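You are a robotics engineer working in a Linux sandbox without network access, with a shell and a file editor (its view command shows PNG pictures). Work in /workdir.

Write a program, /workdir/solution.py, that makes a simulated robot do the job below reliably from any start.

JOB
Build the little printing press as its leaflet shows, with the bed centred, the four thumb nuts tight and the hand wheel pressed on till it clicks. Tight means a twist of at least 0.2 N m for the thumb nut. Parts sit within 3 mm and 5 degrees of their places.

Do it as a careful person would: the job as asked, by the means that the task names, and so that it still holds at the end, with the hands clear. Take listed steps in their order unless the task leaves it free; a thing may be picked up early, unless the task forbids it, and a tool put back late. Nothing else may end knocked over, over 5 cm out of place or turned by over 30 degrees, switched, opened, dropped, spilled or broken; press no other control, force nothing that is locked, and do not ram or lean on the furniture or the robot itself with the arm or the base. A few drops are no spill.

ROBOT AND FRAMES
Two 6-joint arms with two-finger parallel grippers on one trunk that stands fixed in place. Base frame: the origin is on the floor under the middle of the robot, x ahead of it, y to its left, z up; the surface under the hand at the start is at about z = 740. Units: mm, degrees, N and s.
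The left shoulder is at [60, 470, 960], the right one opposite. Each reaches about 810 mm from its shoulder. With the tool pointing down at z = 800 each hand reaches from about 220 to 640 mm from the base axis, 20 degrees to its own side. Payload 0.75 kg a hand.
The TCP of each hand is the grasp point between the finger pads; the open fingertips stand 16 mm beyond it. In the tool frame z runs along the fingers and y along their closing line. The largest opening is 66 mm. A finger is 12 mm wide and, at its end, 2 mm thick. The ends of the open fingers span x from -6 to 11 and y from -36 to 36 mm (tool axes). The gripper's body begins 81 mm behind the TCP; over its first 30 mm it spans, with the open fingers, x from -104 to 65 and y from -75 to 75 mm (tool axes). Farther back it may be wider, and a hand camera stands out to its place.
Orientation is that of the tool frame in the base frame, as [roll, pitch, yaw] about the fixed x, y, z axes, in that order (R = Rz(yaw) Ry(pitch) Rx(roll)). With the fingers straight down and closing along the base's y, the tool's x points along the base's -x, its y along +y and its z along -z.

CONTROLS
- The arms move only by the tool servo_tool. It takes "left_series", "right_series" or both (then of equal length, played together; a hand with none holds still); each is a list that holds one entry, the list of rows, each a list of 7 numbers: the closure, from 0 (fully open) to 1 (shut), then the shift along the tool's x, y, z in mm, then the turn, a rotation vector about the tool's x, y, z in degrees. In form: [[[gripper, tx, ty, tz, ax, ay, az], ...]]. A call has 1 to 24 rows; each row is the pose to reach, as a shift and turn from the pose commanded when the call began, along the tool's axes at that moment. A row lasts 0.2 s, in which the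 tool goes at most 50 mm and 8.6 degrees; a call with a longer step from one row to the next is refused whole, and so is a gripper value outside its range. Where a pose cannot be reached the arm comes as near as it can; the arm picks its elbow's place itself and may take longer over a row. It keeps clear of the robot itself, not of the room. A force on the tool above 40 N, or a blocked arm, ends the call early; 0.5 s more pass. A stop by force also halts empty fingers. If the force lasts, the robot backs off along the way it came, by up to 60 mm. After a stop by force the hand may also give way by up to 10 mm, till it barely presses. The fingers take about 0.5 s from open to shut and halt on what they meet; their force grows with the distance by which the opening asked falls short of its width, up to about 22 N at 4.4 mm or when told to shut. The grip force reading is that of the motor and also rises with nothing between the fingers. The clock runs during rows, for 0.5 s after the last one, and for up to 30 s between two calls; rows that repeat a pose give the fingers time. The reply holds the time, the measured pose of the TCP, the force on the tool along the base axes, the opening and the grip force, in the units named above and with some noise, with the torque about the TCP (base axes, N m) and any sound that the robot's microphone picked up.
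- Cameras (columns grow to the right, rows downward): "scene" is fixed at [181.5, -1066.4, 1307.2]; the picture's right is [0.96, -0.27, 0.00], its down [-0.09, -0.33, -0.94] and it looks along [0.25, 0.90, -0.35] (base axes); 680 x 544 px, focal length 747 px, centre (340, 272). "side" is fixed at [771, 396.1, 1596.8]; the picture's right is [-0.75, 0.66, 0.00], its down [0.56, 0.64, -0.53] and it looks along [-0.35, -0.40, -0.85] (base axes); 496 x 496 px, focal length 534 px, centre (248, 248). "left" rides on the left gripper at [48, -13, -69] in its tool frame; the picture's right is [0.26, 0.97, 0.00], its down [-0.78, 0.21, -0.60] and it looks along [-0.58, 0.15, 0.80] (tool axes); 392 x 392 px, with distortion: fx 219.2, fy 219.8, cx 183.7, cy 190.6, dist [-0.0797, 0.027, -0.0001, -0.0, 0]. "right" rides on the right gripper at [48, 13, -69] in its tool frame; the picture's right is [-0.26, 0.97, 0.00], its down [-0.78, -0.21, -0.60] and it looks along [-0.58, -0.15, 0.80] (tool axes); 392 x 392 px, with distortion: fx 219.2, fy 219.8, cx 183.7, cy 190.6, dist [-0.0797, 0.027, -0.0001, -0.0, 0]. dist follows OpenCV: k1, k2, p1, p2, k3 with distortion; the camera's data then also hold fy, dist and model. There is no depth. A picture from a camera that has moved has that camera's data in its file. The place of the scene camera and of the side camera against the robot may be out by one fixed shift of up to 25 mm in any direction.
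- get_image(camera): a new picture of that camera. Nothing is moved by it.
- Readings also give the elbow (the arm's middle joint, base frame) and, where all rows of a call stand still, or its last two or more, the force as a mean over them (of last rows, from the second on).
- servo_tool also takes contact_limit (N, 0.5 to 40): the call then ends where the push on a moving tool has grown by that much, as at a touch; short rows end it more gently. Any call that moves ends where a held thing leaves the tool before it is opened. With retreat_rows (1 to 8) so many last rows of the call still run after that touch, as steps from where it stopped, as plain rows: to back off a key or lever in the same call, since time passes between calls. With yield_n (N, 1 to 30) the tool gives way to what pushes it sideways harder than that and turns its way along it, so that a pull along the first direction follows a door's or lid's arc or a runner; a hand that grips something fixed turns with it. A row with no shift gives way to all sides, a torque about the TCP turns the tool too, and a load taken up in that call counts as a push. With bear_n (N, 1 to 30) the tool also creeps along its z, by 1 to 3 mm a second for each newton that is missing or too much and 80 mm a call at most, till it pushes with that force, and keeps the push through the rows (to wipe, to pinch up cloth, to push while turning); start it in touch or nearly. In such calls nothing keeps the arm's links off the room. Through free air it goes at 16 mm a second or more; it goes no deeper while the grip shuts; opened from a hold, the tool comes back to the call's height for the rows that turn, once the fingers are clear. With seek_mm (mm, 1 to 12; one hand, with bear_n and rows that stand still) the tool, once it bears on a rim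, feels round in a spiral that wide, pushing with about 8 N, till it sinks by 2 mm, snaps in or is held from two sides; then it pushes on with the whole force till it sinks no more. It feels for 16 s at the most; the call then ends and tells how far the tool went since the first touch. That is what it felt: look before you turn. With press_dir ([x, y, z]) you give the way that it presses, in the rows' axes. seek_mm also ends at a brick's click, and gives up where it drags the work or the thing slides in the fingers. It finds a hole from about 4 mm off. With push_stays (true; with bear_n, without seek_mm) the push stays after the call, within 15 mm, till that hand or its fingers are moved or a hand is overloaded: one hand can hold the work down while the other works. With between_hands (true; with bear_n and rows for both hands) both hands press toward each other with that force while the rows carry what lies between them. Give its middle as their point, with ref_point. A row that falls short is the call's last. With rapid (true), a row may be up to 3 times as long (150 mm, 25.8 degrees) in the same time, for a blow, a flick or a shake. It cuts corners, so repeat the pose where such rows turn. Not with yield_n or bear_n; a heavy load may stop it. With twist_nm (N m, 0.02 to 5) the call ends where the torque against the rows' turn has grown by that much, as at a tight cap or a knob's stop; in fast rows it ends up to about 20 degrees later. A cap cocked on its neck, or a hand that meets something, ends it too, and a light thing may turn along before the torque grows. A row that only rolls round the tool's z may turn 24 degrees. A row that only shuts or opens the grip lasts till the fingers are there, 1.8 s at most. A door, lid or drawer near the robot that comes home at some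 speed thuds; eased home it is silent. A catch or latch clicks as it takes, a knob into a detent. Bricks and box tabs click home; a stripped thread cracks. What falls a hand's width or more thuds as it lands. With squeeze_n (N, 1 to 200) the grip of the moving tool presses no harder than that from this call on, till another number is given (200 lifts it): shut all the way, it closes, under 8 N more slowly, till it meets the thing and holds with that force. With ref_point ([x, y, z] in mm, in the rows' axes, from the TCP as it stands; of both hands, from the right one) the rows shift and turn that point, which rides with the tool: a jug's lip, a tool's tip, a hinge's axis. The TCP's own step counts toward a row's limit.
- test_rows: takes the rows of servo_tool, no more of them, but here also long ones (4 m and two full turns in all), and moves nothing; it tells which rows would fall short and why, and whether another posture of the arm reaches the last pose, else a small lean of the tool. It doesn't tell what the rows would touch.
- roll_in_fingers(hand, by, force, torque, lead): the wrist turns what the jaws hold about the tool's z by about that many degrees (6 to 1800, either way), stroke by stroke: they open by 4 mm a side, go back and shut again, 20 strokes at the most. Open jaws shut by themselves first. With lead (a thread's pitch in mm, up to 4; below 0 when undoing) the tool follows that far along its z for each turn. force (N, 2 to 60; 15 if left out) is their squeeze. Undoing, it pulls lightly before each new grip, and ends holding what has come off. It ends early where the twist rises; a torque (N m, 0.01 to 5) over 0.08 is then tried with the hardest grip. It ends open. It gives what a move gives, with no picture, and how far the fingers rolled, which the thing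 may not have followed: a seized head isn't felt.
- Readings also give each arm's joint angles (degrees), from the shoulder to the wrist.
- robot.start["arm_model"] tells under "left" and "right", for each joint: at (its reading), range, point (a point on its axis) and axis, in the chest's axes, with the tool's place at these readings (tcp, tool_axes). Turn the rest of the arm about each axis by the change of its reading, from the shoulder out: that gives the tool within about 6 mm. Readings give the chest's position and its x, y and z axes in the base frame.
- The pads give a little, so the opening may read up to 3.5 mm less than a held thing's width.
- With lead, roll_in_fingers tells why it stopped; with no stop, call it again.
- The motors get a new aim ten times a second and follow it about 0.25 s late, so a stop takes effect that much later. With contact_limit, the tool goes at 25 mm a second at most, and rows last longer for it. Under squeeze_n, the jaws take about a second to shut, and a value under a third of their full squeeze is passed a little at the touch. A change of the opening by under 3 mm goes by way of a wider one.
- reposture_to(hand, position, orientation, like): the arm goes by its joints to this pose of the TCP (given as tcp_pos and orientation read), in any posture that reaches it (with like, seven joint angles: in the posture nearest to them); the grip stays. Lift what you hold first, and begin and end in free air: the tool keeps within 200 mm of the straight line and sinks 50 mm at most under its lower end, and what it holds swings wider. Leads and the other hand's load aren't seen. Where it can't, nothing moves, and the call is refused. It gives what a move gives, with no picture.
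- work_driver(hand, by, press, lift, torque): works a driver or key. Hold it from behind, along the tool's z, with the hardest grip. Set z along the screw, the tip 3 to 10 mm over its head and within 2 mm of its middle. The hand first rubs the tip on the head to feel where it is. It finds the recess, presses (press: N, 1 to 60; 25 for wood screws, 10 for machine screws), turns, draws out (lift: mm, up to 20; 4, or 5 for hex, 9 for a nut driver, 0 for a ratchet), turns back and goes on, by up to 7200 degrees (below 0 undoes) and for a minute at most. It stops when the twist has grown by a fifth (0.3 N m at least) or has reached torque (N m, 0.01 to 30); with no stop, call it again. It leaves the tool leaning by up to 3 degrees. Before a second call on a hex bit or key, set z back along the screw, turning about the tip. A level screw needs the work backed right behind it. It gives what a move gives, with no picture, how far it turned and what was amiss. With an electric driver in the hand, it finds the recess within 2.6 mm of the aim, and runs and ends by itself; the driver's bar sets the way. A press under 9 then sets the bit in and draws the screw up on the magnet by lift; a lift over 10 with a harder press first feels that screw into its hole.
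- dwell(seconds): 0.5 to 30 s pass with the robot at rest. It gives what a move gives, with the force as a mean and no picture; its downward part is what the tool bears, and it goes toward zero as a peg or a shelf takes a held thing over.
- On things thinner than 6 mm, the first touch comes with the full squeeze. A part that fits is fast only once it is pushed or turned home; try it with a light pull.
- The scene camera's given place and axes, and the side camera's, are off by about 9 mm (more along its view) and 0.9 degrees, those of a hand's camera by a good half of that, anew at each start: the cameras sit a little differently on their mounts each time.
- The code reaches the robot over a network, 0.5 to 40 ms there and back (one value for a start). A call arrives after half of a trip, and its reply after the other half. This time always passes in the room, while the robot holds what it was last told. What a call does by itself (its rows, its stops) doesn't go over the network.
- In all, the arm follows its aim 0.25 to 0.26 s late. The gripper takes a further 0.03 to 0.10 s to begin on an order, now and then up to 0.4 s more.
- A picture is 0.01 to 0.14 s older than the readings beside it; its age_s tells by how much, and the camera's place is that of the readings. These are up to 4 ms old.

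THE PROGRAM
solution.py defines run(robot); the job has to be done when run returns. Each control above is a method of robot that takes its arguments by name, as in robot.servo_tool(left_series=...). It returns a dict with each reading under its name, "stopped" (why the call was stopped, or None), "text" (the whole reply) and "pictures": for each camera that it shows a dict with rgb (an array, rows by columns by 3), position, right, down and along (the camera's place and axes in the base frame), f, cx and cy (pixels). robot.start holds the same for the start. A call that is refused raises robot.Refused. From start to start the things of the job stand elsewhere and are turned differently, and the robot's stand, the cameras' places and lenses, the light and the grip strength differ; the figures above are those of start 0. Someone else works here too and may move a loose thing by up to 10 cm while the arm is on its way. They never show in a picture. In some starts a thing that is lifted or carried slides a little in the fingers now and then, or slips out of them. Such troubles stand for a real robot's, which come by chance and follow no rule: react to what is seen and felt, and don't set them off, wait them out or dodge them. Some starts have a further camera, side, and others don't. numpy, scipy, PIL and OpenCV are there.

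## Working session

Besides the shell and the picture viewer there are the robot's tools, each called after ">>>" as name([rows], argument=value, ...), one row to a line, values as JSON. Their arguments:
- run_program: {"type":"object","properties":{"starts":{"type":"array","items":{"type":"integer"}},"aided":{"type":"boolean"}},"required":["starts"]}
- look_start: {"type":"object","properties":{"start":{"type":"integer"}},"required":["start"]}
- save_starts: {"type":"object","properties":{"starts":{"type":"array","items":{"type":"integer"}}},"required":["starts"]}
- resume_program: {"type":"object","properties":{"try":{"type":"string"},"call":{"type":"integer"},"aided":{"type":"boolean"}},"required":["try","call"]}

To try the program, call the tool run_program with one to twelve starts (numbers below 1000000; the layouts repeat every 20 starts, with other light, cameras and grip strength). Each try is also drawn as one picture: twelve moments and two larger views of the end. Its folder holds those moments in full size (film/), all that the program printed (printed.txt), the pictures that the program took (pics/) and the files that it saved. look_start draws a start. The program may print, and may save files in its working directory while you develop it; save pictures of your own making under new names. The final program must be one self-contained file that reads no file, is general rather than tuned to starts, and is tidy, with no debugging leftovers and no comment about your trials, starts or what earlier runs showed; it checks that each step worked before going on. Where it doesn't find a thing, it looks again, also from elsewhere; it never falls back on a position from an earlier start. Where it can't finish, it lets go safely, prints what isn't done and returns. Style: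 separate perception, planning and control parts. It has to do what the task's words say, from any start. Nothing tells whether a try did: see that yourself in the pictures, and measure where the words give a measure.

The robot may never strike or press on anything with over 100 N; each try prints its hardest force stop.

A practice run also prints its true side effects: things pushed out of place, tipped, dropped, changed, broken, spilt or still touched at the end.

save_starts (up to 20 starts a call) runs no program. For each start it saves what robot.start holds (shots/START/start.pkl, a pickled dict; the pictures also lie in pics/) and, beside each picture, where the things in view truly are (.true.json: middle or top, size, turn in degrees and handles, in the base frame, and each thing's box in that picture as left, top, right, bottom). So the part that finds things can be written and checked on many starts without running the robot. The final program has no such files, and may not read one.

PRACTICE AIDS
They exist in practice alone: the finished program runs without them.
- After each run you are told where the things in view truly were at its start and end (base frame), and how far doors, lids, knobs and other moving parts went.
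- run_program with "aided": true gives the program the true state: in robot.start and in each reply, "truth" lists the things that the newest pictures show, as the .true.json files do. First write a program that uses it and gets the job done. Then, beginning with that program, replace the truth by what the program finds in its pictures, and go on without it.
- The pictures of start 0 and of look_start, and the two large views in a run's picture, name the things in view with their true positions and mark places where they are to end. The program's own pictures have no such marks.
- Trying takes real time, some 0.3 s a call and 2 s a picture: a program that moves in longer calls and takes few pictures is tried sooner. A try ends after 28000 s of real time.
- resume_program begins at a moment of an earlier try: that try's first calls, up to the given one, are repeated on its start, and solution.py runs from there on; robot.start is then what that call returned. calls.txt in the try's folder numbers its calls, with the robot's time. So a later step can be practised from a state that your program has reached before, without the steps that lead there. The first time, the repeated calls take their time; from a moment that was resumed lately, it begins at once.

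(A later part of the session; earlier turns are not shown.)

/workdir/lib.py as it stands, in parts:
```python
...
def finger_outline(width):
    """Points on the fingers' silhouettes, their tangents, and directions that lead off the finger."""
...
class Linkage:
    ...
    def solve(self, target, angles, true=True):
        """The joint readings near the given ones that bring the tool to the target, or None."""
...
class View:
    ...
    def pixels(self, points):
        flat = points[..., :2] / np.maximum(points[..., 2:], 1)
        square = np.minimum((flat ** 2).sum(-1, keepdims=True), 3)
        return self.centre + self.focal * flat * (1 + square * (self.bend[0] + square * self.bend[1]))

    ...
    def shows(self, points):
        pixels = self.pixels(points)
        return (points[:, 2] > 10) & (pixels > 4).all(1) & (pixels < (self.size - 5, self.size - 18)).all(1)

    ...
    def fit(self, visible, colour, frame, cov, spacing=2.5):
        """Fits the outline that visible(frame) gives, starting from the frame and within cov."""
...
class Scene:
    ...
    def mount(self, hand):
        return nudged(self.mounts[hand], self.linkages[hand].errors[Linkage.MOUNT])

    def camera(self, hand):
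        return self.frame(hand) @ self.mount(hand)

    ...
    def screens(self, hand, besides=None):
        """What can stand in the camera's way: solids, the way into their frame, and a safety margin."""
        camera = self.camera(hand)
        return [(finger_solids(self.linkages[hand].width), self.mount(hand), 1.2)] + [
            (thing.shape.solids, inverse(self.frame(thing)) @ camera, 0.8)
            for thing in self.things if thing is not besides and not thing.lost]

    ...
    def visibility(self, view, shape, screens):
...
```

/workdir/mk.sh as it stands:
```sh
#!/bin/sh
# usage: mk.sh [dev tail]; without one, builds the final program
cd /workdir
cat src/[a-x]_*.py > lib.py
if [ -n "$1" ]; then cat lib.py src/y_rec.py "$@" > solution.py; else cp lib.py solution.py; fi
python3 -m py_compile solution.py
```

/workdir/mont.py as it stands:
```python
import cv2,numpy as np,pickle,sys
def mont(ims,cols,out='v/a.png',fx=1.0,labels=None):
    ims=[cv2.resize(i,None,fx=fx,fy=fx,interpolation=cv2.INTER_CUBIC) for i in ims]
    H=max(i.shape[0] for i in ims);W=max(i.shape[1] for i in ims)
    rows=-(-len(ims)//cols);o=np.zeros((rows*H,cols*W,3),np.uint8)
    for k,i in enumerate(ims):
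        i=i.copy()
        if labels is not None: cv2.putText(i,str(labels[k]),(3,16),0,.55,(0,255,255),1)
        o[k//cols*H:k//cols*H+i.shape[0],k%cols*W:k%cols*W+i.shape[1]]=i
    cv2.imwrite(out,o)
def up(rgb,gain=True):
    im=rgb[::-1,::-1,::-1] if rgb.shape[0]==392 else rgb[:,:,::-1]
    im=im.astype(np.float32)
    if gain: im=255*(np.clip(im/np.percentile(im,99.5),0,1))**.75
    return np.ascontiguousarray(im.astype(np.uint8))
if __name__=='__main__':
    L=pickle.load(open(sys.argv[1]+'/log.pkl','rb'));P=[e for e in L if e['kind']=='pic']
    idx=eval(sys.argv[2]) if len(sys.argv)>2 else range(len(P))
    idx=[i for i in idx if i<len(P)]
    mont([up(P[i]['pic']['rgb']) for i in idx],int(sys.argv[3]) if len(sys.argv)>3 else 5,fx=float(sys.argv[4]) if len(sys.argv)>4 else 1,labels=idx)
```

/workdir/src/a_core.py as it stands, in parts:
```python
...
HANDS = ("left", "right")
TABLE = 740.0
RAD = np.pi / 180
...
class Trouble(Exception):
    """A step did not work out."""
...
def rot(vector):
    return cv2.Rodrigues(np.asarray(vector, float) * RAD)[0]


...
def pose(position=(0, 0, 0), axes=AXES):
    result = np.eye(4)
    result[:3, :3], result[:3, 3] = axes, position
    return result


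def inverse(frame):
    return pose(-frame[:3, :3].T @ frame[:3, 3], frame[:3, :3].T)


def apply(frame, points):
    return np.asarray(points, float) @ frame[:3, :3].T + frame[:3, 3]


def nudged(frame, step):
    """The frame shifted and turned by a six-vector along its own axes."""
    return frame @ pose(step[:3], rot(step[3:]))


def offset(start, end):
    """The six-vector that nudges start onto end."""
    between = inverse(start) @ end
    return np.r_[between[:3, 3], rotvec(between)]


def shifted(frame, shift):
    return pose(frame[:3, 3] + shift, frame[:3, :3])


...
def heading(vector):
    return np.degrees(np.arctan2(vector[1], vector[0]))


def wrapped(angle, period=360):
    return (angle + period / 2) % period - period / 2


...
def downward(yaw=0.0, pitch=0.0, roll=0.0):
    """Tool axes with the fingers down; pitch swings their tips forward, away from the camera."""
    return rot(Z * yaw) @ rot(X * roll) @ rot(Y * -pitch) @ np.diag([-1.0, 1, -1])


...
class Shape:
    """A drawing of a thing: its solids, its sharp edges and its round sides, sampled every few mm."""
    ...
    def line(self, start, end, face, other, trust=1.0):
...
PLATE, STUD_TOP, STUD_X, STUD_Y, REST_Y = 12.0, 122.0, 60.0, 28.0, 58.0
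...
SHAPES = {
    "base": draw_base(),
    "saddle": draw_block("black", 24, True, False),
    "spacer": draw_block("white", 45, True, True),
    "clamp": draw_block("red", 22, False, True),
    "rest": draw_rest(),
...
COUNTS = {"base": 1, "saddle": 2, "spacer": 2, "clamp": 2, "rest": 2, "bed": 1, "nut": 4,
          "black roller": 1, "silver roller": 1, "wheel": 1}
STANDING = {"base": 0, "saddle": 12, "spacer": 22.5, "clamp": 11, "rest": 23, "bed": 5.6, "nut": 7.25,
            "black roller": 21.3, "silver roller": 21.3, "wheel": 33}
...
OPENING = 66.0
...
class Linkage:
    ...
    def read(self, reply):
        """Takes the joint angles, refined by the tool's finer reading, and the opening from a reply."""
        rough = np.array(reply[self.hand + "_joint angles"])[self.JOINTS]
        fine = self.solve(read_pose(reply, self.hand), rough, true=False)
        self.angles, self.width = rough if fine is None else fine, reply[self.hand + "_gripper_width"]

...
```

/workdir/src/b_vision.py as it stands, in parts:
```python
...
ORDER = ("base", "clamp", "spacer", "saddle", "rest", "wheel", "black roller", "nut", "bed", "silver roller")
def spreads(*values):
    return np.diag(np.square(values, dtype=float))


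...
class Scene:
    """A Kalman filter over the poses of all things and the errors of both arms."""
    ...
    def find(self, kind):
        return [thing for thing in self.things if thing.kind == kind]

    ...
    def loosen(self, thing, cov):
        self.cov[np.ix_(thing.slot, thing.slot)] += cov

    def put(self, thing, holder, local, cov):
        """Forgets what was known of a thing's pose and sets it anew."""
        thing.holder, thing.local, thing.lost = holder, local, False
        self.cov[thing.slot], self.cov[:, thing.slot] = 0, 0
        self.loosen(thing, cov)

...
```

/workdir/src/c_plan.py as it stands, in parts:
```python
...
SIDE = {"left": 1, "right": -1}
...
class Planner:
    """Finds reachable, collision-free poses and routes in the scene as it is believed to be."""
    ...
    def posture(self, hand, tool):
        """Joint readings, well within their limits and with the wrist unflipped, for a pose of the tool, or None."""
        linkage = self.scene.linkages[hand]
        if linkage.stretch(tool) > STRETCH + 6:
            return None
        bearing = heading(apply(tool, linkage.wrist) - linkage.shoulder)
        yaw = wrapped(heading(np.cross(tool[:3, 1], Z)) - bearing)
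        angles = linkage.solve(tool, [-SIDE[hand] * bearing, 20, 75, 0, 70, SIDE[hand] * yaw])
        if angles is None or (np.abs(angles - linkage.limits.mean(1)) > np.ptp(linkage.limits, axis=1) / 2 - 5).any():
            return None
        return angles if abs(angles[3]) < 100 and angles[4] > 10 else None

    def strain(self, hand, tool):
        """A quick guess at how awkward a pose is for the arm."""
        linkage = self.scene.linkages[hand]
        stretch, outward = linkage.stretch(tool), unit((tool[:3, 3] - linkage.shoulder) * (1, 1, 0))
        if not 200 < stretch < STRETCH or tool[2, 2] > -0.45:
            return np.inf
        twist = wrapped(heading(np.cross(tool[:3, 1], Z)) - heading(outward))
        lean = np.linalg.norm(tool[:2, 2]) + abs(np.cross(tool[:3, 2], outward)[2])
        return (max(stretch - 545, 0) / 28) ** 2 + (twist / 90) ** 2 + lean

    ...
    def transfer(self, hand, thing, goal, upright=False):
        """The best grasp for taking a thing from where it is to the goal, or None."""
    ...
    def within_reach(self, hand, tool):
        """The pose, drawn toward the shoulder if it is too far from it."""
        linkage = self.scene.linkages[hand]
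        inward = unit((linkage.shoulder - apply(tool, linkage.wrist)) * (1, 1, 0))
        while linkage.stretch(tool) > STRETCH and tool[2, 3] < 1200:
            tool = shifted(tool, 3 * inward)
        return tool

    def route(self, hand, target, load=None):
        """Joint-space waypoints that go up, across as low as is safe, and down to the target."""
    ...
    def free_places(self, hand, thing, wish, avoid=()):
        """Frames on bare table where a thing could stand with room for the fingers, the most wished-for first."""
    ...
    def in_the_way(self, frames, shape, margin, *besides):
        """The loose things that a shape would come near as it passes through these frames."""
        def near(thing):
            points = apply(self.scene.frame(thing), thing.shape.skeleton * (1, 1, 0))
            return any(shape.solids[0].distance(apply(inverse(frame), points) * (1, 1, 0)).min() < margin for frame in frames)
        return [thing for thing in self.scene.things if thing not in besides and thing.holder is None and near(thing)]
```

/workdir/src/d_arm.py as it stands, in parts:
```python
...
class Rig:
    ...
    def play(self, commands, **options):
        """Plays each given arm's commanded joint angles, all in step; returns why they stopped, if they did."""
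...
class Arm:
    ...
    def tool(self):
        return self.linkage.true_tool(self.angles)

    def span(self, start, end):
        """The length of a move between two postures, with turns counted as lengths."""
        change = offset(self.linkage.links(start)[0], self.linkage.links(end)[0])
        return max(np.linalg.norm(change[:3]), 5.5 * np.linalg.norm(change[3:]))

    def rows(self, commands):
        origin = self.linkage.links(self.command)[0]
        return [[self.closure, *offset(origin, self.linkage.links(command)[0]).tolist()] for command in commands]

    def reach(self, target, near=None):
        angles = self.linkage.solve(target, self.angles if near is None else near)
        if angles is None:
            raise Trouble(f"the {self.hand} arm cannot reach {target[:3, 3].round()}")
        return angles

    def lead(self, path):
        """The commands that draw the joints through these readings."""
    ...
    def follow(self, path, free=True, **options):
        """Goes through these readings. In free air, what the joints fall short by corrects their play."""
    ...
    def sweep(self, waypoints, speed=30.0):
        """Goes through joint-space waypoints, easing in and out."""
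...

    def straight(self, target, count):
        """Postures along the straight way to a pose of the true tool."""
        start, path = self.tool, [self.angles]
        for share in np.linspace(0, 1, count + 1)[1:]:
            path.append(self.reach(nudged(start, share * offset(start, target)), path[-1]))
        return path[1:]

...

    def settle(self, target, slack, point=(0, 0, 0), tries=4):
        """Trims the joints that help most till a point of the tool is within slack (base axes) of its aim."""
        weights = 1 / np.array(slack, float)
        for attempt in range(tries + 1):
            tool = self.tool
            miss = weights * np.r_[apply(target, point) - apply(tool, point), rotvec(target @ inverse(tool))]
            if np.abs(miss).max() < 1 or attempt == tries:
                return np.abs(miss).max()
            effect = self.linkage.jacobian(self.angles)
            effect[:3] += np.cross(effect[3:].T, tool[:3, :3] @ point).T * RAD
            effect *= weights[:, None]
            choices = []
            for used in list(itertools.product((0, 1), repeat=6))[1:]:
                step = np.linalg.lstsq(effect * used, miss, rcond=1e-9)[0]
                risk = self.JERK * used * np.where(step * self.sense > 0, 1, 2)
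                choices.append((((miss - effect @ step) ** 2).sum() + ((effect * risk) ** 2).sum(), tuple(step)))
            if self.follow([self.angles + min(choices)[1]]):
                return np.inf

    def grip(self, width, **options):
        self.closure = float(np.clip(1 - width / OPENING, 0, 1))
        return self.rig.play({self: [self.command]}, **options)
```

```bash
cd /workdir; cat > src/e_hand.py <<'E'


# ======================================================================================================
# Control: looking, taking and putting
# ======================================================================================================

# Hand poses (x, y, z, yaw, pitch) from which the left camera sees its half of the table; the right mirrors them.
VIEWS = ((340, 110, 930, -15, -5), (450, 110, 930, -20, 0), (550, 220, 915, -5, 0), (480, 300, 920, 0, -5),
         (340, 300, 930, 0, -10))
PARK = (230, 380, 980, 0, 10)
SLIP = spreads(0.2, 4, 4, 6, 0.4, 0.4)          # how a held part may have moved, in its own frame
PECKS = [(0, 0), (0, 0)] + [(r * np.cos(a), r * np.sin(a)) for r, n in ((1.3, 5), (2.6, 9))
                            for a in np.linspace(0, 2 * np.pi, n, endpoint=False)]


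def mirrored(hand, x, y, z, yaw, pitch):
    return pose((x, SIDE[hand] * y, z), downward(SIDE[hand] * yaw, pitch))


def other(hand):
    return HANDS[hand == "left"]


class Worker:
    """The skills that the leaflet's steps are made of."""

    def __init__(self, robot):
        self.scene = Scene(robot.start)
        self.planner = Planner(self.scene)
        self.rig = Rig(robot, self.scene.linkages)
        self.arms = self.rig.arms
        self.parked = dict.fromkeys(HANDS, False)

    @property
    def base(self):
        return self.scene.find("base")[0]

    def load(self, hand):
        return next((thing for thing in self.scene.things if thing.holder == hand), None)

    def look(self, hand, doubted=None):
        doubted, load = dict(doubted or {}), self.load(hand)
        if load:
            self.scene.loosen(load, SLIP / 100)
            doubted[load] = SLIP
        return self.scene.observe(hand, self.rig.robot.get_image(camera=hand)["pictures"][hand], doubted)

    def park(self, hand):
        if not self.parked[hand]:
            self.arms[hand].sweep(self.planner.route(hand, mirrored(hand, *PARK), self.load(hand)), 40)
            self.parked[hand] = True

    def travel(self, hand, target, alone=True):
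        if alone:
            self.park(other(hand))
        self.parked[hand] = False
        self.arms[hand].sweep(self.planner.route(hand, target, self.load(hand)))

    def rise(self, hand, height):
        arm = self.arms[hand]
        arm.line(self.planner.within_reach(hand, shifted(arm.tool, Z * height)), free=False)

    def missing(self):
        return [kind for kind in ORDER if sum(not thing.lost for thing in self.scene.find(kind)) < COUNTS[kind]]

    def survey(self):
        for hand in HANDS:
            for view in VIEWS:
                self.travel(hand, mirrored(hand, *view))
                self.look(hand)

    def pick(self, hand, thing, goal, upright=False):
        """Takes a thing by a grasp that suits the goal; returns the turn in which it is to be put there."""
        arm, scene, hold = self.arms[hand], self.scene, HOLDS[thing.kind]
        for _ in range(4):
            plan, expected = self.planner.transfer(hand, thing, goal, upright), scene.frame(thing)
            if plan is None:
                raise Trouble(f"the {hand} hand has no grasp for the {thing}")
            grasp = plan.pick_turn @ plan.grasp
            arm.closure = 0.0
            self.travel(hand, shifted(expected @ grasp, Z * 55))
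            self.look(hand)
            if not thing.fit:
                raise Trouble(f"the {thing} is not where it was")
            if np.abs(offset(expected, scene.frame(thing))).max() < 8:
                break
        arm.closure = max(1 - (hold.width + 2 * hold.room) / OPENING, 0)
        arm.line(shifted(scene.frame(thing) @ grasp, Z * 24))
        self.look(hand)
        target = scene.frame(thing) @ grasp
        arm.settle(shifted(target, Z * 22), (1.5, 1.5, 4, 2, 2, 2), tries=2)
        arm.line(target, 5)
        arm.settle(target, (1.5, 1.5, 1.2, 2, 2, 2), tries=2)
        arm.grip(0, squeeze_n=200)
        if not hold.width - 5 < arm.linkage.width < hold.width + 3:
            raise Trouble(f"the fingers did not close on the {thing}")
        local = inverse(arm.tool) @ scene.frame(thing) @ plan.pick_turn
        across = np.sign(local[1, 0]) * Y
        local = pose(local[:3, 3] * (1, 0, 1), rot(np.cross(local[:3, 0], across) / RAD) @ local[:3, :3])
        scene.put(thing, hand, local, spreads(0.3, 2, 1.5, 2, 0.5, 0.5))
        self.rise(hand, 35)
        self.look(hand)
        return plan.place_turn

    def release(self, hand, thing, holder, cov):
        arm, hold = self.arms[hand], HOLDS[thing.kind]
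        arm.grip(hold.width + 2 * min(hold.room, 6))

    def set_down(self, hand, thing, frame):
        """Stands the held thing on the table."""
        arm, scene = self.arms[hand], self.scene
        self.travel(hand, shifted(frame, Z * 35) @ inverse(thing.local))
        self.look(hand)
        arm.line(shifted(frame, Z * 8) @ inverse(thing.local))
        arm.line(shifted(frame, Z * -1.5) @ inverse(thing.local), 3, free=False)
        frame = pose((*scene.frame(thing)[:2, 3], frame[2, 3]), frame[:3, :3])
        self.release(hand, thing, None, None)
        scene.put(thing, None, frame, spreads(3, 3, 0.2, 0.2, 0.2, 3))
        self.rise(hand, 50)
        self.look(hand)

    def shift(self, thing, hands, wish, avoid=()):
        """Moves a loose thing to a free place near the wished-for one."""
        for hand in hands:
            for frame in self.planner.free_places(hand, thing, wish, avoid)[:12:4]:
                if self.planner.transfer(hand, thing, frame):
                    self.set_down(hand, thing, frame @ self.pick(hand, thing, frame))
                    return
        raise Trouble(f"the {thing} cannot be moved")

    def insert(self, hand, thing, seat, entry, clear=0.0):
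        """Lowers the held thing to its seat on the base, feeling for the way in at the height entry above it."""
        arm, scene = self.arms[hand], self.scene

        def aim(height, aside=(0, 0)):
            return scene.frame(self.base) @ shifted(seat, (*aside, height)) @ inverse(thing.local)

        def height():
            return apply(inverse(scene.frame(self.base)), scene.frame(thing)[:3, 3])[2] - seat[2, 3]

        foot = apply(thing.local, seat[2, :3] * -STANDING[thing.kind])
        self.travel(hand, aim(max(entry, clear) + 22))
        self.look(hand)
        arm.line(aim(entry + 10))
        self.look(hand)
        for aside in PECKS:
            arm.line(aim(entry + 6, aside), 3)
            miss = arm.settle(aim(entry + 3.5, aside), (0.5, 0.5, 1.5, 1, 1, 0.7), foot)
            before = offset(scene.frame(self.base) @ seat, scene.frame(thing))
            arm.line(aim(entry - 7, aside), 2.5, free=False)
            print("peck", np.round(aside, 1), "before", before, "after", offset(scene.frame(self.base) @ seat, scene.frame(thing)))
            if height() < entry - 4:
                break
            arm.line(aim(entry + 9, aside), 5, free=False)
            self.look(hand)
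        else:
            raise Trouble(f"the {thing} does not go in")
        return height
E
cat > src/f_job.py <<'E'


# ======================================================================================================
# The job
# ======================================================================================================

BENCH = pose((305, 10, TABLE), rot(Z * -108))       # where both hands reach all of the base from above


class Builder(Worker):
    """Follows the leaflet."""

    def way_to_bench(self, count=12):
        start = self.scene.frame(self.base)
        turn = wrapped(heading(BENCH[:3, 0]) - heading(start[:3, 0]))
        return [pose(start[:3, 3] + share * (BENCH - start)[:3, 3], rot(Z * turn * share) @ start[:3, :3])
                for share in np.linspace(0, 1, count + 1)]

    def clear_way(self):
        """Moves aside the loose parts that stand between the base and the bench."""
        for _ in range(12):
            way = self.way_to_bench()
            things = self.planner.in_the_way(way, self.base.shape, 18, self.base)
            if not things:
                return
            thing = max(things, key=lambda t: STANDING[t.kind])
            twins = sorted(self.scene.find(thing.kind), key=lambda t: -self.scene.frame(t)[1, 3])
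            hand = HANDS[twins.index(thing) >= len(twins) / 2]
            avoid = [apply(frame, self.base.shape.skeleton * 1.25)[::4, :2] for frame in way]
            self.shift(thing, (hand, other(hand)), (270, SIDE[hand] * 230), avoid)
        raise Trouble("the way for the base does not get clear")

    def stud_grip(self, hand, frame):
        stud = apply(frame, (-SIDE[hand] * STUD_X, -STUD_Y, 62))
        axes = downward(heading(stud - self.scene.linkages[hand].shoulder), 42)
        return pose(stud - axes @ (2, 0, 8), axes)

    def draw_base(self):
        """Draws the base to the bench with both hands, each holding a near stud."""
        scene, base = self.scene, self.base
        for hand in HANDS:
            arm = self.arms[hand]
            arm.closure = 0.4
            self.travel(hand, shifted(self.stud_grip(hand, scene.frame(base)), Z * 105), alone=hand == "left")
            self.look(hand)
            arm.line(self.stud_grip(hand, scene.frame(base)), 15)
            arm.settle(self.stud_grip(hand, scene.frame(base)), (2, 2, 3, 3, 3, 3), tries=2)
            arm.grip(0, squeeze_n=200)
            print("stud", arm.linkage.width)
        for _ in range(6):
            way = self.way_to_bench(40)
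            distance = np.linalg.norm(way[-1][:3, 3] - way[0][:3, 3])
            if distance < 25:
                break
            way = way[1:][:int(40 * 110 / distance)]
            way = way[::-1][::int(200 / distance) + 1][::-1]
            stopped = self.rig.play({arm: arm.lead([arm.reach(self.stud_grip(hand, frame)) for frame in way])
                                     for hand, arm in self.arms.items()})
            left, right = (apply(self.arms[hand].tool, (2, 0, 8)) for hand in HANDS)
            axes = rot(Z * heading(right - left))
            base.local = pose((*((left + right) / 2 + axes[:, 1] * STUD_Y)[:2], TABLE), axes)
            print("drag", stopped, way[-1][:3, 3], heading(way[-1][:3, 0]), base.local[:3, 3], heading(axes[:, 0]), left, right, [a.linkage.width for a in self.arms.values()])
        self.rig.play({arm: [arm.angles] for arm in self.arms.values()})
        scene.put(base, None, base.local, spreads(6, 6, 0.2, 0.2, 0.2, 4))
        for hand in HANDS:
            self.arms[hand].grip(30)
            self.rise(hand, 110)
            self.look(hand)
            self.park(hand)
E
cat > src/y_rec.py <<'E'


# ---- development only
import pickle, time, sys, os
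np.set_printoptions(suppress=True, linewidth=200, precision=1)
class Recorder:
    def __init__(self, robot, calls=0):
        self.robot, self.start, self.Refused, self.log = robot, robot.start, robot.Refused, [("start", {}, robot.start)]
        self.calls = calls
    def __getattr__(self, name):
        def call(**kw):
            r = getattr(self.robot, name)(**kw)
            self.calls += 1
            self.log.append((name, kw, r))
            return r
        return call
    def save(self):
        pickle.dump(self.log, open("log.pkl", "wb"))
def freeze(x):
    import io
    class P(pickle.Pickler):
        def persistent_id(self, o):
            if isinstance(o, Recorder): return "robot"
            if isinstance(o, Shape): return "shape:" + [k for k, s in SHAPES.items() if s is o][0]
            if isinstance(o, type) and globals().get(o.__name__) is o and o.__module__ == Shape.__module__: return "class:" + o.__name__
            if isinstance(o, dict) and "stopped" in o: return "reply"
    f = io.BytesIO(); P(f, 2).dump(x); return f.getvalue()
def thaw(data, robot=None):
    import io
    class U(pickle.Unpickler):
        def persistent_load(self, k):
            if k == "robot": return robot
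            if k == "reply": return robot and robot.start
            return (SHAPES if k[0] == "s" else globals())[k[6:]]
    return U(io.BytesIO(data)).load()
_observe = Scene.observe
LOOKS = []
def observe(self, hand, picture, doubted=None):
    LOOKS.append((REC.calls, hand, picture, freeze((self, doubted))))
    return _observe(self, hand, picture, doubted)
Scene.observe = observe
def mark(b, name):
    print(f"== {name} call {REC.calls} clock {b.rig.reply.get('clock')} real {time.time() - T0:.0f}")
    open(f"state{REC.calls}.pkl", "wb").write(freeze(b))
def session(robot, work, resume=None):
    global REC, T0
    T0 = time.time()
    REC = Recorder(robot, resume[1] if resume else 0)
    b = thaw(open(f"/workdir/runs/{resume[0]}/state{resume[1]}.pkl", "rb").read(), REC) if resume else Builder(REC)
    try:
        work(b)
    except Exception:
        import traceback; print(traceback.format_exc()[-700:])
    pickle.dump(LOOKS, open("looks.pkl", "wb"))
    REC.log = [(n, k, {a: v for a, v in r.items() if a != "pictures"}) if n != "start" else (n, k, r) for n, k, r in REC.log]
    REC.save()
E
cat > t1.py <<'E'
def work(b):
    b.survey(); mark(b, "survey"); print(b.missing())
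    b.clear_way(); mark(b, "cleared")
    b.draw_base(); mark(b, "drawn")
def run(robot):
    session(robot, work)
E
./mk.sh t1.py
```

```text
(no output)
```

>>> run_program(starts=[54])

```text
start 54: the program ran to its end; ended at 122 s after 86 calls; force stops 0; side effects: press base is still touched; picture: runs/013_start54/film.png
truly, at the start (base frame, mm): press base middle [549.0, 65.0, 801.0], turned -82.0 degrees; black saddle block middle [399.0, 119.0, 752.0], turned -90.0 degrees; white spacer block middle [426.0, 262.0, 762.0], turned -84.0 degrees; red clamp block middle [449.0, 196.0, 751.0], turned -86.0 degrees; bed rest middle [471.0, 394.0, 763.0], turned 8.0 degrees; black saddle block middle [460.0, -71.0, 752.0], turned -78.0 degrees; white spacer block middle [348.0, -37.0, 762.0], turned -120.0 degrees; red clamp block middle [442.0, -221.0, 751.0], turned -99.0 degrees; bed rest middle [449.0, -141.0, 763.0], turned -10.0 degrees; black roller middle [614.0, -150.0, 762.0], turned -180.0 degrees; silver roller middle [678.0, -170.0, 762.0], turned 180.0 degrees; press bed middle [655.0, 263.0, 746.0], turned -5.0 degrees; thumb nut middle [562.0, 201.0, 747.0], turned 98.0 degrees; thumb nut middle [570.0, 270.0, 747.0], turned 108.0 degrees; thumb nut middle [534.0, -91.0, 747.0], turned 99.0 degrees; thumb nut middle [532.0, -183.0, 747.0], turned 65.0 degrees
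truly, at the end (base frame, mm): press base middle [549.0, 65.0, 801.0], turned -82.0 degrees; black saddle block middle [268.0, 222.0, 752.0], turned -115.0 degrees; white spacer block middle [426.0, 262.0, 762.0], turned -84.0 degrees; red clamp block middle [449.0, 196.0, 751.0], turned -86.0 degrees; bed rest middle [471.0, 394.0, 763.0], turned 8.0 degrees; black saddle block middle [269.0, -318.0, 752.0], turned -72.0 degrees; white spacer block middle [271.0, -239.0, 762.0], turned -67.0 degrees; red clamp block middle [442.0, -221.0, 751.0], turned -99.0 degrees; bed rest middle [449.0, -141.0, 763.0], turned -10.0 degrees; black roller middle [614.0, -150.0, 762.0], turned -180.0 degrees; silver roller middle [678.0, -170.0, 762.0], turned 180.0 degrees; press bed middle [655.0, 263.0, 746.0], turned -5.0 degrees; thumb nut middle [562.0, 201.0, 747.0], turned 98.0 degrees; thumb nut middle [570.0, 270.0, 747.0], turned 108.0 degrees; thumb nut middle [534.0, -91.0, 747.0], turned 99.0 degrees; thumb nut middle [532.0, -183.0, 747.0], turned 65.0 degrees
== survey call 22 clock 33.7 real 52
[]
== cleared call 76 clock 103.4 real 158
stud 7.5
stud 7.5
Traceback (most recent call last):
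  File "solution.py", line 1446, in session
    work(b)
    ~~~~^^^
  File "solution.py", line 1455, in work
    b.draw_base(); mark(b, "drawn")
    ~~~~~~~~~~~^^
  File "solution.py", line 1383, in draw_base
    stopped = self.rig.play({arm: arm.lead([arm.reach(self.stud_grip(hand, frame)) for frame in way])
                                            ~~~~~~~~~^^^^^^^^^^^^^^^^^^^^^^^^^^^^^
  File "solution.py", line 1098, in reach
    raise Trouble(f"the {self.hand} arm cannot reach {target[:3, 3].round()}")
<run_path>.Trouble: the left arm cannot reach [477. 130. 809.]
```

```bash
cd /workdir; cat > dv.py <<'E'
import sys,pickle,json,glob,time
import numpy as np
exec(open('/workdir/lib.py').read()+open('/workdir/src/y_rec.py').read().split('_observe =')[0],globals())
import mont
np.set_printoptions(suppress=True,linewidth=220,precision=1)
KIND={'press base':'base','black saddle block':'saddle','white spacer block':'spacer','red clamp block':'clamp','bed rest':'rest','press bed':'bed','thumb nut':'nut','black roller':'black roller','silver roller':'silver roller'}
def truths(T):
    out=[]
    for t in T:
        k=KIND.get(t['name'])
        if not k: continue
        c=np.array(t['centre'],float);yaw=t['yaw']+(90 if k=='rest' else 0)
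        if k=='base': c[2]-=61
        elif abs(c[2]-740-STANDING[k])<1.1: c[2]=740+STANDING[k]
        if k=='silver roller': c+=rot(Z*yaw)@[0,-20.5,0]
        out.append((k,pose(c,rot(Z*yaw))))
    return out
def draw(S,view,hand,fx=2,plain=False):
    im=cv2.resize(np.ascontiguousarray(mont.up(view.rgb)[::-1,::-1]),None,fx=fx,fy=fx,interpolation=cv2.INTER_CUBIC)
    def dots(P,col):
        if not plain:
            for p in view.pixels(P): cv2.circle(im,tuple((((p+.5)*fx-.5)*8).astype(int)),7 if fx>1.4 else 4,col,-1,16,3)
    P=apply(inverse(S.mount(hand)),finger_outline(S.linkages[hand].width)[:,:3]);dots(P[view.shows(P)],(255,255,0))
    for t in S.things:
        seen=inverse(S.camera(hand))@S.frame(t);rows,_=S.visibility(view,t.shape,S.screens(hand,t))(seen)
        dots(apply(seen,rows[:,:3]),(0,0,255) if t.lost else (0,255,0) if t.fit else (255,0,255))
    return np.ascontiguousarray(im[::-1,::-1])
def compare(S,T,show=True):
    TT=truths(T);A=[];B=[];nm=[];Yw=[]
    for t in S.things:
        c=[M for k,M in TT if k==t.kind]
        if c:
            F=S.frame(t);M=min(c,key=lambda M:np.linalg.norm(M[:3,3]-F[:3,3]));A.append(F[:3,3]);B.append(M[:3,3]);nm.append(t.kind+'?'*int(t.lost));Yw.append(0 if t.kind=='nut' else wrapped(heading(F[:3,0])-heading(M[:3,0]),180))
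    A,B=np.array(A),np.array(B);d=A-B;m=np.median(d,0)
    ok=np.linalg.norm(d-m,axis=1)<15;Rr=Rotation.align_vectors(A[ok]-A[ok].mean(0),B[ok]-B[ok].mean(0))[0];e=A-A[ok].mean(0)-Rr.apply(B-B[ok].mean(0));ya=Rr.as_rotvec(degrees=True)[2]
    miss=[k for k in COUNTS for i in range(COUNTS[k]-len(S.find(k)))]
    if show: print('shift',m.round(1),'rms %.1f'%np.sqrt(np.median((e**2).sum(1))),'bad',[(n,x.round(1).tolist(),round(float(y-ya),1)) for n,x,y in zip(nm,e,Yw) if np.linalg.norm(x)>2.5 or abs(y-ya)>2.5 or '?' in n],'missing',miss)
def folder(run): return sorted(glob.glob('/workdir/runs/'+run+'*'))[0]
def log(run): return pickle.load(open(folder(run)+'/log.pkl','rb'))
def state(run,n): return thaw(open(folder(run)+f'/state{n}.pkl','rb').read())
def looks(run): return pickle.load(open(folder(run)+'/looks.pkl','rb'))
def replay(entry):
    n,h,p,data=entry;S,d=thaw(data);v=S.observe(h,p,d);return S,v,h
def fits(S): return ' '.join(f'{t.kind[:6]}{"" if t.holder is None else "*"}:{t.fit.support:.2f}/{t.fit.likeness:.2f}' if t.fit else t.kind[:6]+'?' for t in S.things if t.fit or t.lost)
E
cat > lk.py <<'E'
"""lk.py RUN "indices or c<call>" cols fx [plain]: redo looks with the current lib and draw them"""
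from dv import *
K=looks(sys.argv[1]);idx=eval(sys.argv[2]);cols=int(sys.argv[3]) if len(sys.argv)>3 else 4;fx=float(sys.argv[4]) if len(sys.argv)>4 else 1
ims=[];lab=[]
for i in idx:
    if i>=len(K): continue
    S,v,h=replay(K[i]);ims.append(draw(S,v,h,fx,len(sys.argv)>5));lab.append(f'{i%len(K)} c{K[i][0]} {h[0]}');print(lab[-1],fits(S))
mont.mont(ims,cols,labels=lab)
E
cat > tv.py <<'E'
from dv import *
runs=sorted(glob.glob('runs/'+sys.argv[1]+'*'))
for run in runs:
    L=pickle.load(open(run+'/log.pkl','rb'));st=L[0][2];S=Scene(st);ims=[];t0=time.time()
    for n,kw,r in L[1:]:
        if n!='get_image':
            for k in S.linkages.values(): k.read(r)
            continue
        h=kw['camera'];v=S.observe(h,r['pictures'][h])
        if len(runs)==1:
            print(h,S.finger_looks[h],fits(S));ims.append(draw(S,v,h,2 if len(eval(sys.argv[2]))<5 else 1))
    print(run[-7:],'%.0fs'%(time.time()-t0),list(S.finger_looks.values()),end=' ');compare(S,st['truth'])
if ims: mont.mont([ims[i] for i in eval(sys.argv[2])],2 if len(eval(sys.argv[2]))<5 else 4)
E
python3 - <<'E'
from dv import *
b=state('013',76);L=log('013')
for k in b.scene.linkages.values(): k.read(L[-1][2]);print(k.angles,k.errors)
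for h in HANDS:
  for f in b.way_to_bench(6): 
    t=b.stud_grip(h,f);print(h,t[:3,3],b.scene.linkages[h].solve(t,b.arms[h].angles),b.planner.posture(h,t))
E
python3 lk.py 013 "range(10,30)" 5 .8 | cut -c1-200
```

```text
[35.5 35.7 98.9 -1.1  5.5  8.9] [ 0.5  0.2 -0.4 -5.8 -1.1 -1.6  0.1 -0.2 -0.  -3.1  3.  -2.   0.1 -0.   0.   1.   0.4  0.   0.   0.  -0.   0.  -0.  -2.7  1.8  4.7 -0.6 -0.2  0. ]
[45.5 50.2 69.2  0.6 18.2 -5.7] [ 0.2  0.4 -0.2  0.9  0.6  4.2 -0.  -0.1  0.1 10.   9.6 -2.1 -0.1 -0.5  0.   1.2 -0.4 -0.  -0.   0.  -0.   0.   0.   1.  -0.2  0.1  0.2  0.4  0.5]
left [517.9 139.4 809. ] [35.5 35.  99.9  6.5  4.3  1.1] None
left [480.3 130.3 809. ] None None
left [442.8 120.8 809. ] [ 41.9  29.2 111.8   4.4  -1.9   3.1] None
left [405.6 111.  809. ] [ 45.6  26.9 116.6   4.8  -4.4   2.7] None
left [368.5 100.9 808.9] [ 49.6  24.9 120.7   4.9  -6.4   2.6] None
left [331.6  90.3 808.9] [ 53.9  23.3 123.9   4.8  -8.1   2.6] None
left [294.8  79.3 808.9] [ 58.4  22.1 126.4   4.7  -9.5   2.6] None
right [536.5  15.7 809.4] [45.3 50.5 68.6 -0.1 18.3 -4.7] [45.3 50.5 68.6 -0.1 18.3 -4.7]
right [489.6   5.3 809.4] [47.7 43.5 82.7  0.2 11.1 -4.9] [47.7 43.5 82.7  0.2 11.1 -4.9]
right [442.8  -4.8 809.4] [50.5 37.9 94.3  0.7  5.2 -5.4] None
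right [396.3 -14.5 809.4] None None
right [349.9 -23.8 809.4] [ 57.2  28.8 112.7  -1.1  -4.3  -3.4] None
right [303.9 -32.9 809.4] [ 61.3  25.2 120.1  -0.1  -8.1  -4.3] None
right [258.1 -41.6 809.4] [ 65.8  22.1 126.6   0.5 -11.4  -4.6] None
10 c24 r wheel:0.90/0.53 nut:0.96/0.86 nut:0.88/0.58 rest:0.85/0.40 saddle:0.91/0.46 spacer:1.00/0.82 black :0.82/0.38 clamp:1.00/0.78 silver:0.65/0.26
11 c26 r wheel:0.82/0.50 nut:0.93/0.84 rest:0.84/0.40 saddle:1.00/0.40 spacer:1.00/0.82 black :0.82/0.49 clamp:0.94/0.82 silver:0.81/0.38
12 c33 r wheel:0.86/0.49 rest:0.83/0.32 spacer*:0.95/0.56 black :0.98/0.52
13 c35 r wheel:1.00/0.64 nut:0.83/0.84 rest:0.90/0.68 spacer*:0.91/0.73 black :0.87/0.44 clamp:0.99/0.64 silver:0.82/0.69
14 c40 r wheel:0.97/0.58 nut:0.98/0.86 nut:0.92/0.86 rest:0.80/0.63 spacer:0.98/0.75 black :0.96/0.47 clamp:1.00/0.59 silver:0.75/0.67
15 c43 l base:0.82/0.75 nut:0.91/0.87 clamp:1.00/0.74 saddle:1.00/0.56 nut:0.86/0.85 bed:0.88/0.49
16 c45 l base:0.86/0.82 nut:0.71/0.80 clamp:1.00/0.72 saddle:0.87/0.55 bed:0.75/0.44
17 c50 l base:0.96/0.80 clamp:1.00/0.73 saddle*:1.00/0.59 bed:0.96/0.44
18 c52 l nut:0.73/0.68 clamp:0.95/0.75 saddle*:1.00/0.56
19 c57 l base:0.89/0.73 nut:0.72/0.76 clamp:0.95/0.74 saddle:1.00/0.51 bed:0.62/0.54
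20 c60 r base:0.86/0.79 nut:0.86/0.85 rest:0.90/0.41 saddle:1.00/0.42 silver:0.65/0.31
21 c62 r base:0.78/0.80 nut:0.89/0.86 saddle:1.00/0.51 black :0.70/0.37
22 c69 r base:0.69/0.82 nut:0.94/0.49 saddle*:1.00/0.48
23 c71 r wheel:0.83/0.71 saddle*:1.00/0.48 spacer:0.98/0.47
24 c76 r wheel:0.88/0.70 saddle:1.00/0.52 spacer:1.00/0.48 black :0.94/0.54 clamp:1.00/0.62 silver:0.85/0.28
25 c79 l base:0.96/0.82 bed:0.94/0.54 wheel:0.84/0.31 nut:0.89/0.85 nut:0.84/0.69 black :0.78/0.30
26 c84 r base:0.74/0.81 nut:0.88/0.85 nut:0.97/0.87 bed:0.90/0.41
```

View /workdir/v/a.png

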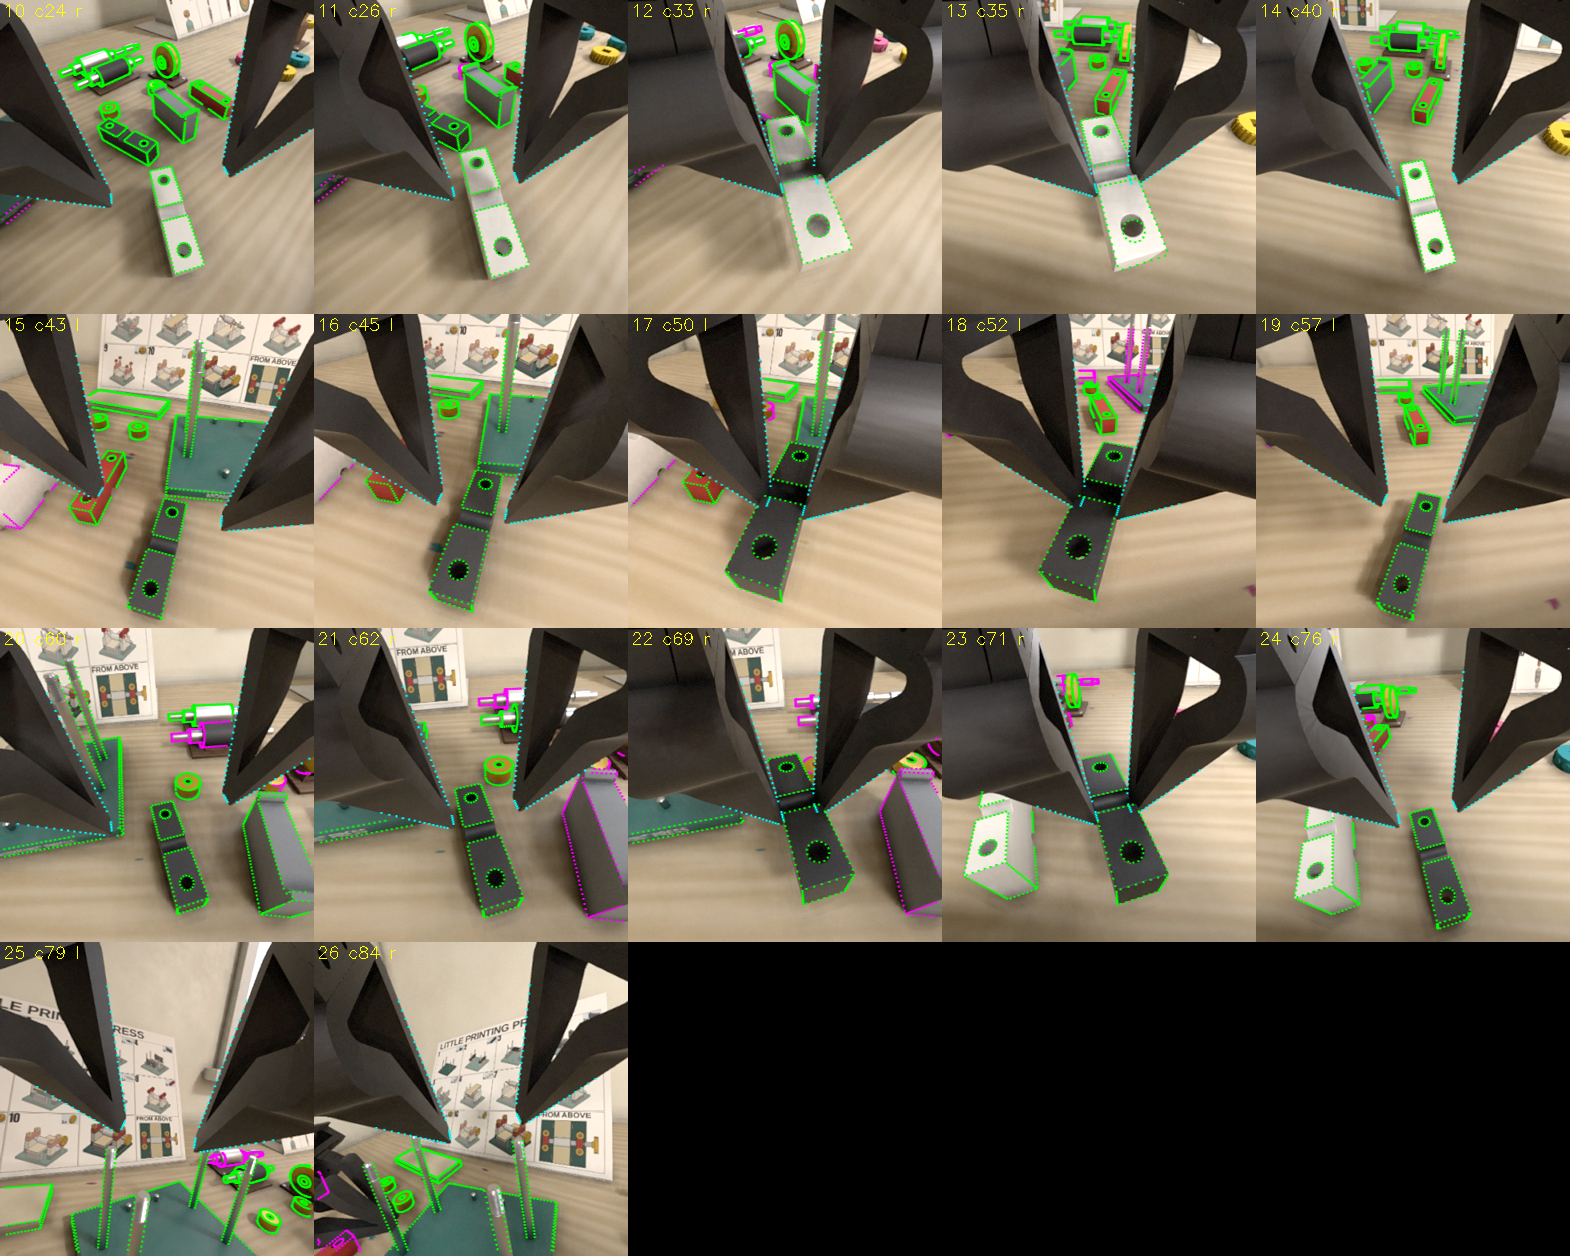

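```bash
cd /workdir; python3 - <<'E'
p=open('src/c_plan.py').read()
i=p.index("        angles = linkage.solve(tool, [-SIDE");j=p.index("    def strain")
p=p[:i]+'''        for roll in (0, 75, -75):
            angles = linkage.solve(tool, [-SIDE[hand] * bearing, 25, 85, roll, 50, SIDE[hand] * yaw])
            if angles is not None:
                angles = wrapped(angles)
                inside = np.abs(angles - linkage.limits.mean(1)) < np.ptp(linkage.limits, axis=1) / 2 - 5
                if inside.all() and abs(angles[3]) < 120 and angles[4] > 15:
                    return angles
        return None

'''+p[j:]
open('src/c_plan.py','w').write(p)
f=open('src/f_job.py').read()
f=f.replace("downward(heading(stud - self.scene.linkages[hand].shoulder), 42)","downward(heading(stud - self.scene.linkages[hand].shoulder) - SIDE[hand] * 38, 38)")
f=f.replace('''arm.lead([arm.reach(self.stud_grip(hand, frame)) for frame in way])''','''arm.lead(arm.through([self.stud_grip(hand, frame) for frame in way]))''')
open('src/f_job.py','w').write(f)
d=open('src/d_arm.py').read()
i=d.index("    def straight");j=d.index("    def settle")
d=d[:i]+'''    def through(self, targets):
        path = [self.angles]
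        for target in targets:
            path.append(self.reach(target, path[-1]))
        return path[1:]

    def line(self, target, step=10.0, free=True, **options):
        """Goes straight to a pose of the true tool."""
        start, count = self.tool, int(self.span(self.angles, self.reach(target)) / step) + 1
        poses = [nudged(start, share * offset(start, target)) for share in np.linspace(0, 1, count + 1)[1:]]
        return self.follow(self.through(poses), free, **options)

'''+d[j:]
open('src/d_arm.py','w').write(d)
E
cat > t1.py <<'E'
def work(b):
    b.draw_base(); mark(b, "drawn")
def run(robot):
    session(robot, work, ("013_start54", 76))
E
./mk.sh t1.py; python3 - <<'E'
from dv import *
b=state('013',76)
for h in HANDS:
  for f in b.way_to_bench(3): 
    t=b.stud_grip(h,f);print(h,t[:3,3],b.planner.posture(h,t),b.planner.posture(h,shifted(t,Z*105)))
E
```

```text
left [520.1 140.3 809.2] [ 26.2  40.2  87.1  56.3  37.  -83.2] [ 26.1  29.9  83.   44.6  47.4 -67.9]
left [445.1 121.5 809.2] [ 31.6  33.6 100.3  64.1  33.8 -93.5] [ 31.6  22.1  96.3  48.5  43.9 -73.9]
left [370.9 101.2 809.2] [  38.3   28.9  109.7   70.6   32.2 -102. ] [ 38.3  16.2 105.7  51.5  42.  -78.6]
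left [297.2  79.3 809.2] [  46.4   25.9  115.7   74.9   31.5 -107.9] [ 46.3  12.3 111.7  53.3  41.1 -81.7]
right [538.9  15.2 809.7] [ 37.6  59.8  48.   34.8  48.9 -68. ] [ 37.5  53.1  40.6  29.6  60.8 -58.7]
right [445.2  -5.1 809.7] [ 41.5  43.5  80.8  46.7  37.2 -84.9] [ 41.4  33.8  76.5  36.5  47.6 -71. ]
right [352.3 -23.9 809.7] [  46.7   33.2  101.3   58.6   31.8 -100.3] [ 46.6  21.5  97.3  42.4  41.8 -80.1]
right [260.5 -41.4 809.7] [  53.6   25.8  116.1   69.4   29.5 -114. ] [ 53.5  12.  112.   47.   38.9 -87.2]
```

>>> resume_program(try="013_start54", call=76)

```text
start 54: the program ran to its end; ended at 153 s after 24 calls; force stops 0; side effects: none; picture: runs/014_start54/film.png
truly, at the start (base frame, mm): press base middle [549.0, 65.0, 801.0], turned -82.0 degrees; black saddle block middle [399.0, 119.0, 752.0], turned -90.0 degrees; white spacer block middle [426.0, 262.0, 762.0], turned -84.0 degrees; red clamp block middle [449.0, 196.0, 751.0], turned -86.0 degrees; bed rest middle [471.0, 394.0, 763.0], turned 8.0 degrees; black saddle block middle [460.0, -71.0, 752.0], turned -78.0 degrees; white spacer block middle [348.0, -37.0, 762.0], turned -120.0 degrees; red clamp block middle [442.0, -221.0, 751.0], turned -99.0 degrees; bed rest middle [449.0, -141.0, 763.0], turned -10.0 degrees; black roller middle [614.0, -150.0, 762.0], turned -180.0 degrees; silver roller middle [678.0, -170.0, 762.0], turned 180.0 degrees; press bed middle [655.0, 263.0, 746.0], turned -5.0 degrees; thumb nut middle [562.0, 201.0, 747.0], turned 98.0 degrees; thumb nut middle [570.0, 270.0, 747.0], turned 108.0 degrees; thumb nut middle [534.0, -91.0, 747.0], turned 99.0 degrees; thumb nut middle [532.0, -183.0, 747.0], turned 65.0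 degrees
truly, at the end (base frame, mm): press base middle [312.0, -2.0, 801.0], turned -100.0 degrees; black saddle block middle [268.0, 222.0, 752.0], turned -115.0 degrees; white spacer block middle [426.0, 262.0, 762.0], turned -84.0 degrees; red clamp block middle [449.0, 196.0, 751.0], turned -86.0 degrees; bed rest middle [471.0, 394.0, 763.0], turned 8.0 degrees; black saddle block middle [268.0, -318.0, 752.0], turned -71.0 degrees; white spacer block middle [272.0, -239.0, 762.0], turned -67.0 degrees; red clamp block middle [442.0, -221.0, 751.0], turned -99.0 degrees; bed rest middle [449.0, -141.0, 763.0], turned -10.0 degrees; black roller middle [614.0, -150.0, 762.0], turned -180.0 degrees; silver roller middle [678.0, -170.0, 762.0], turned 180.0 degrees; press bed middle [655.0, 263.0, 746.0], turned -5.0 degrees; thumb nut middle [562.0, 201.0, 747.0], turned 98.0 degrees; thumb nut middle [570.0, 270.0, 747.0], turned 108.0 degrees; thumb nut middle [534.0, -91.0, 747.0], turned 99.0 degrees; thumb nut middle [532.0, -183.0, 747.0], turned 65.0 degrees
stud 7.6
stud 7.7
drag None [455.6  53.5 740.2] -91.84716481837893 [460.8  53.7 740. ] -89.8133744900194 [432.6 113.4 800. ] [433.   -6.2 804.6] [7.7, 7.7]
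drag None [355.6  24.2 740. ] -102.08934670925632 [364.8  25.9 740. ] -97.79774465188186 [345.3  89.4 800.3] [328.9 -30.  804.3] [7.7, 7.7]
drag None [305.  10. 740.] -108.0 [319.2  11.7 740. ] -100.60590802680863 [302.9  76.4 800.2] [280.6 -42.7 804.5] [7.7, 7.7]
== drawn call 100 clock 152.8 real 77
```

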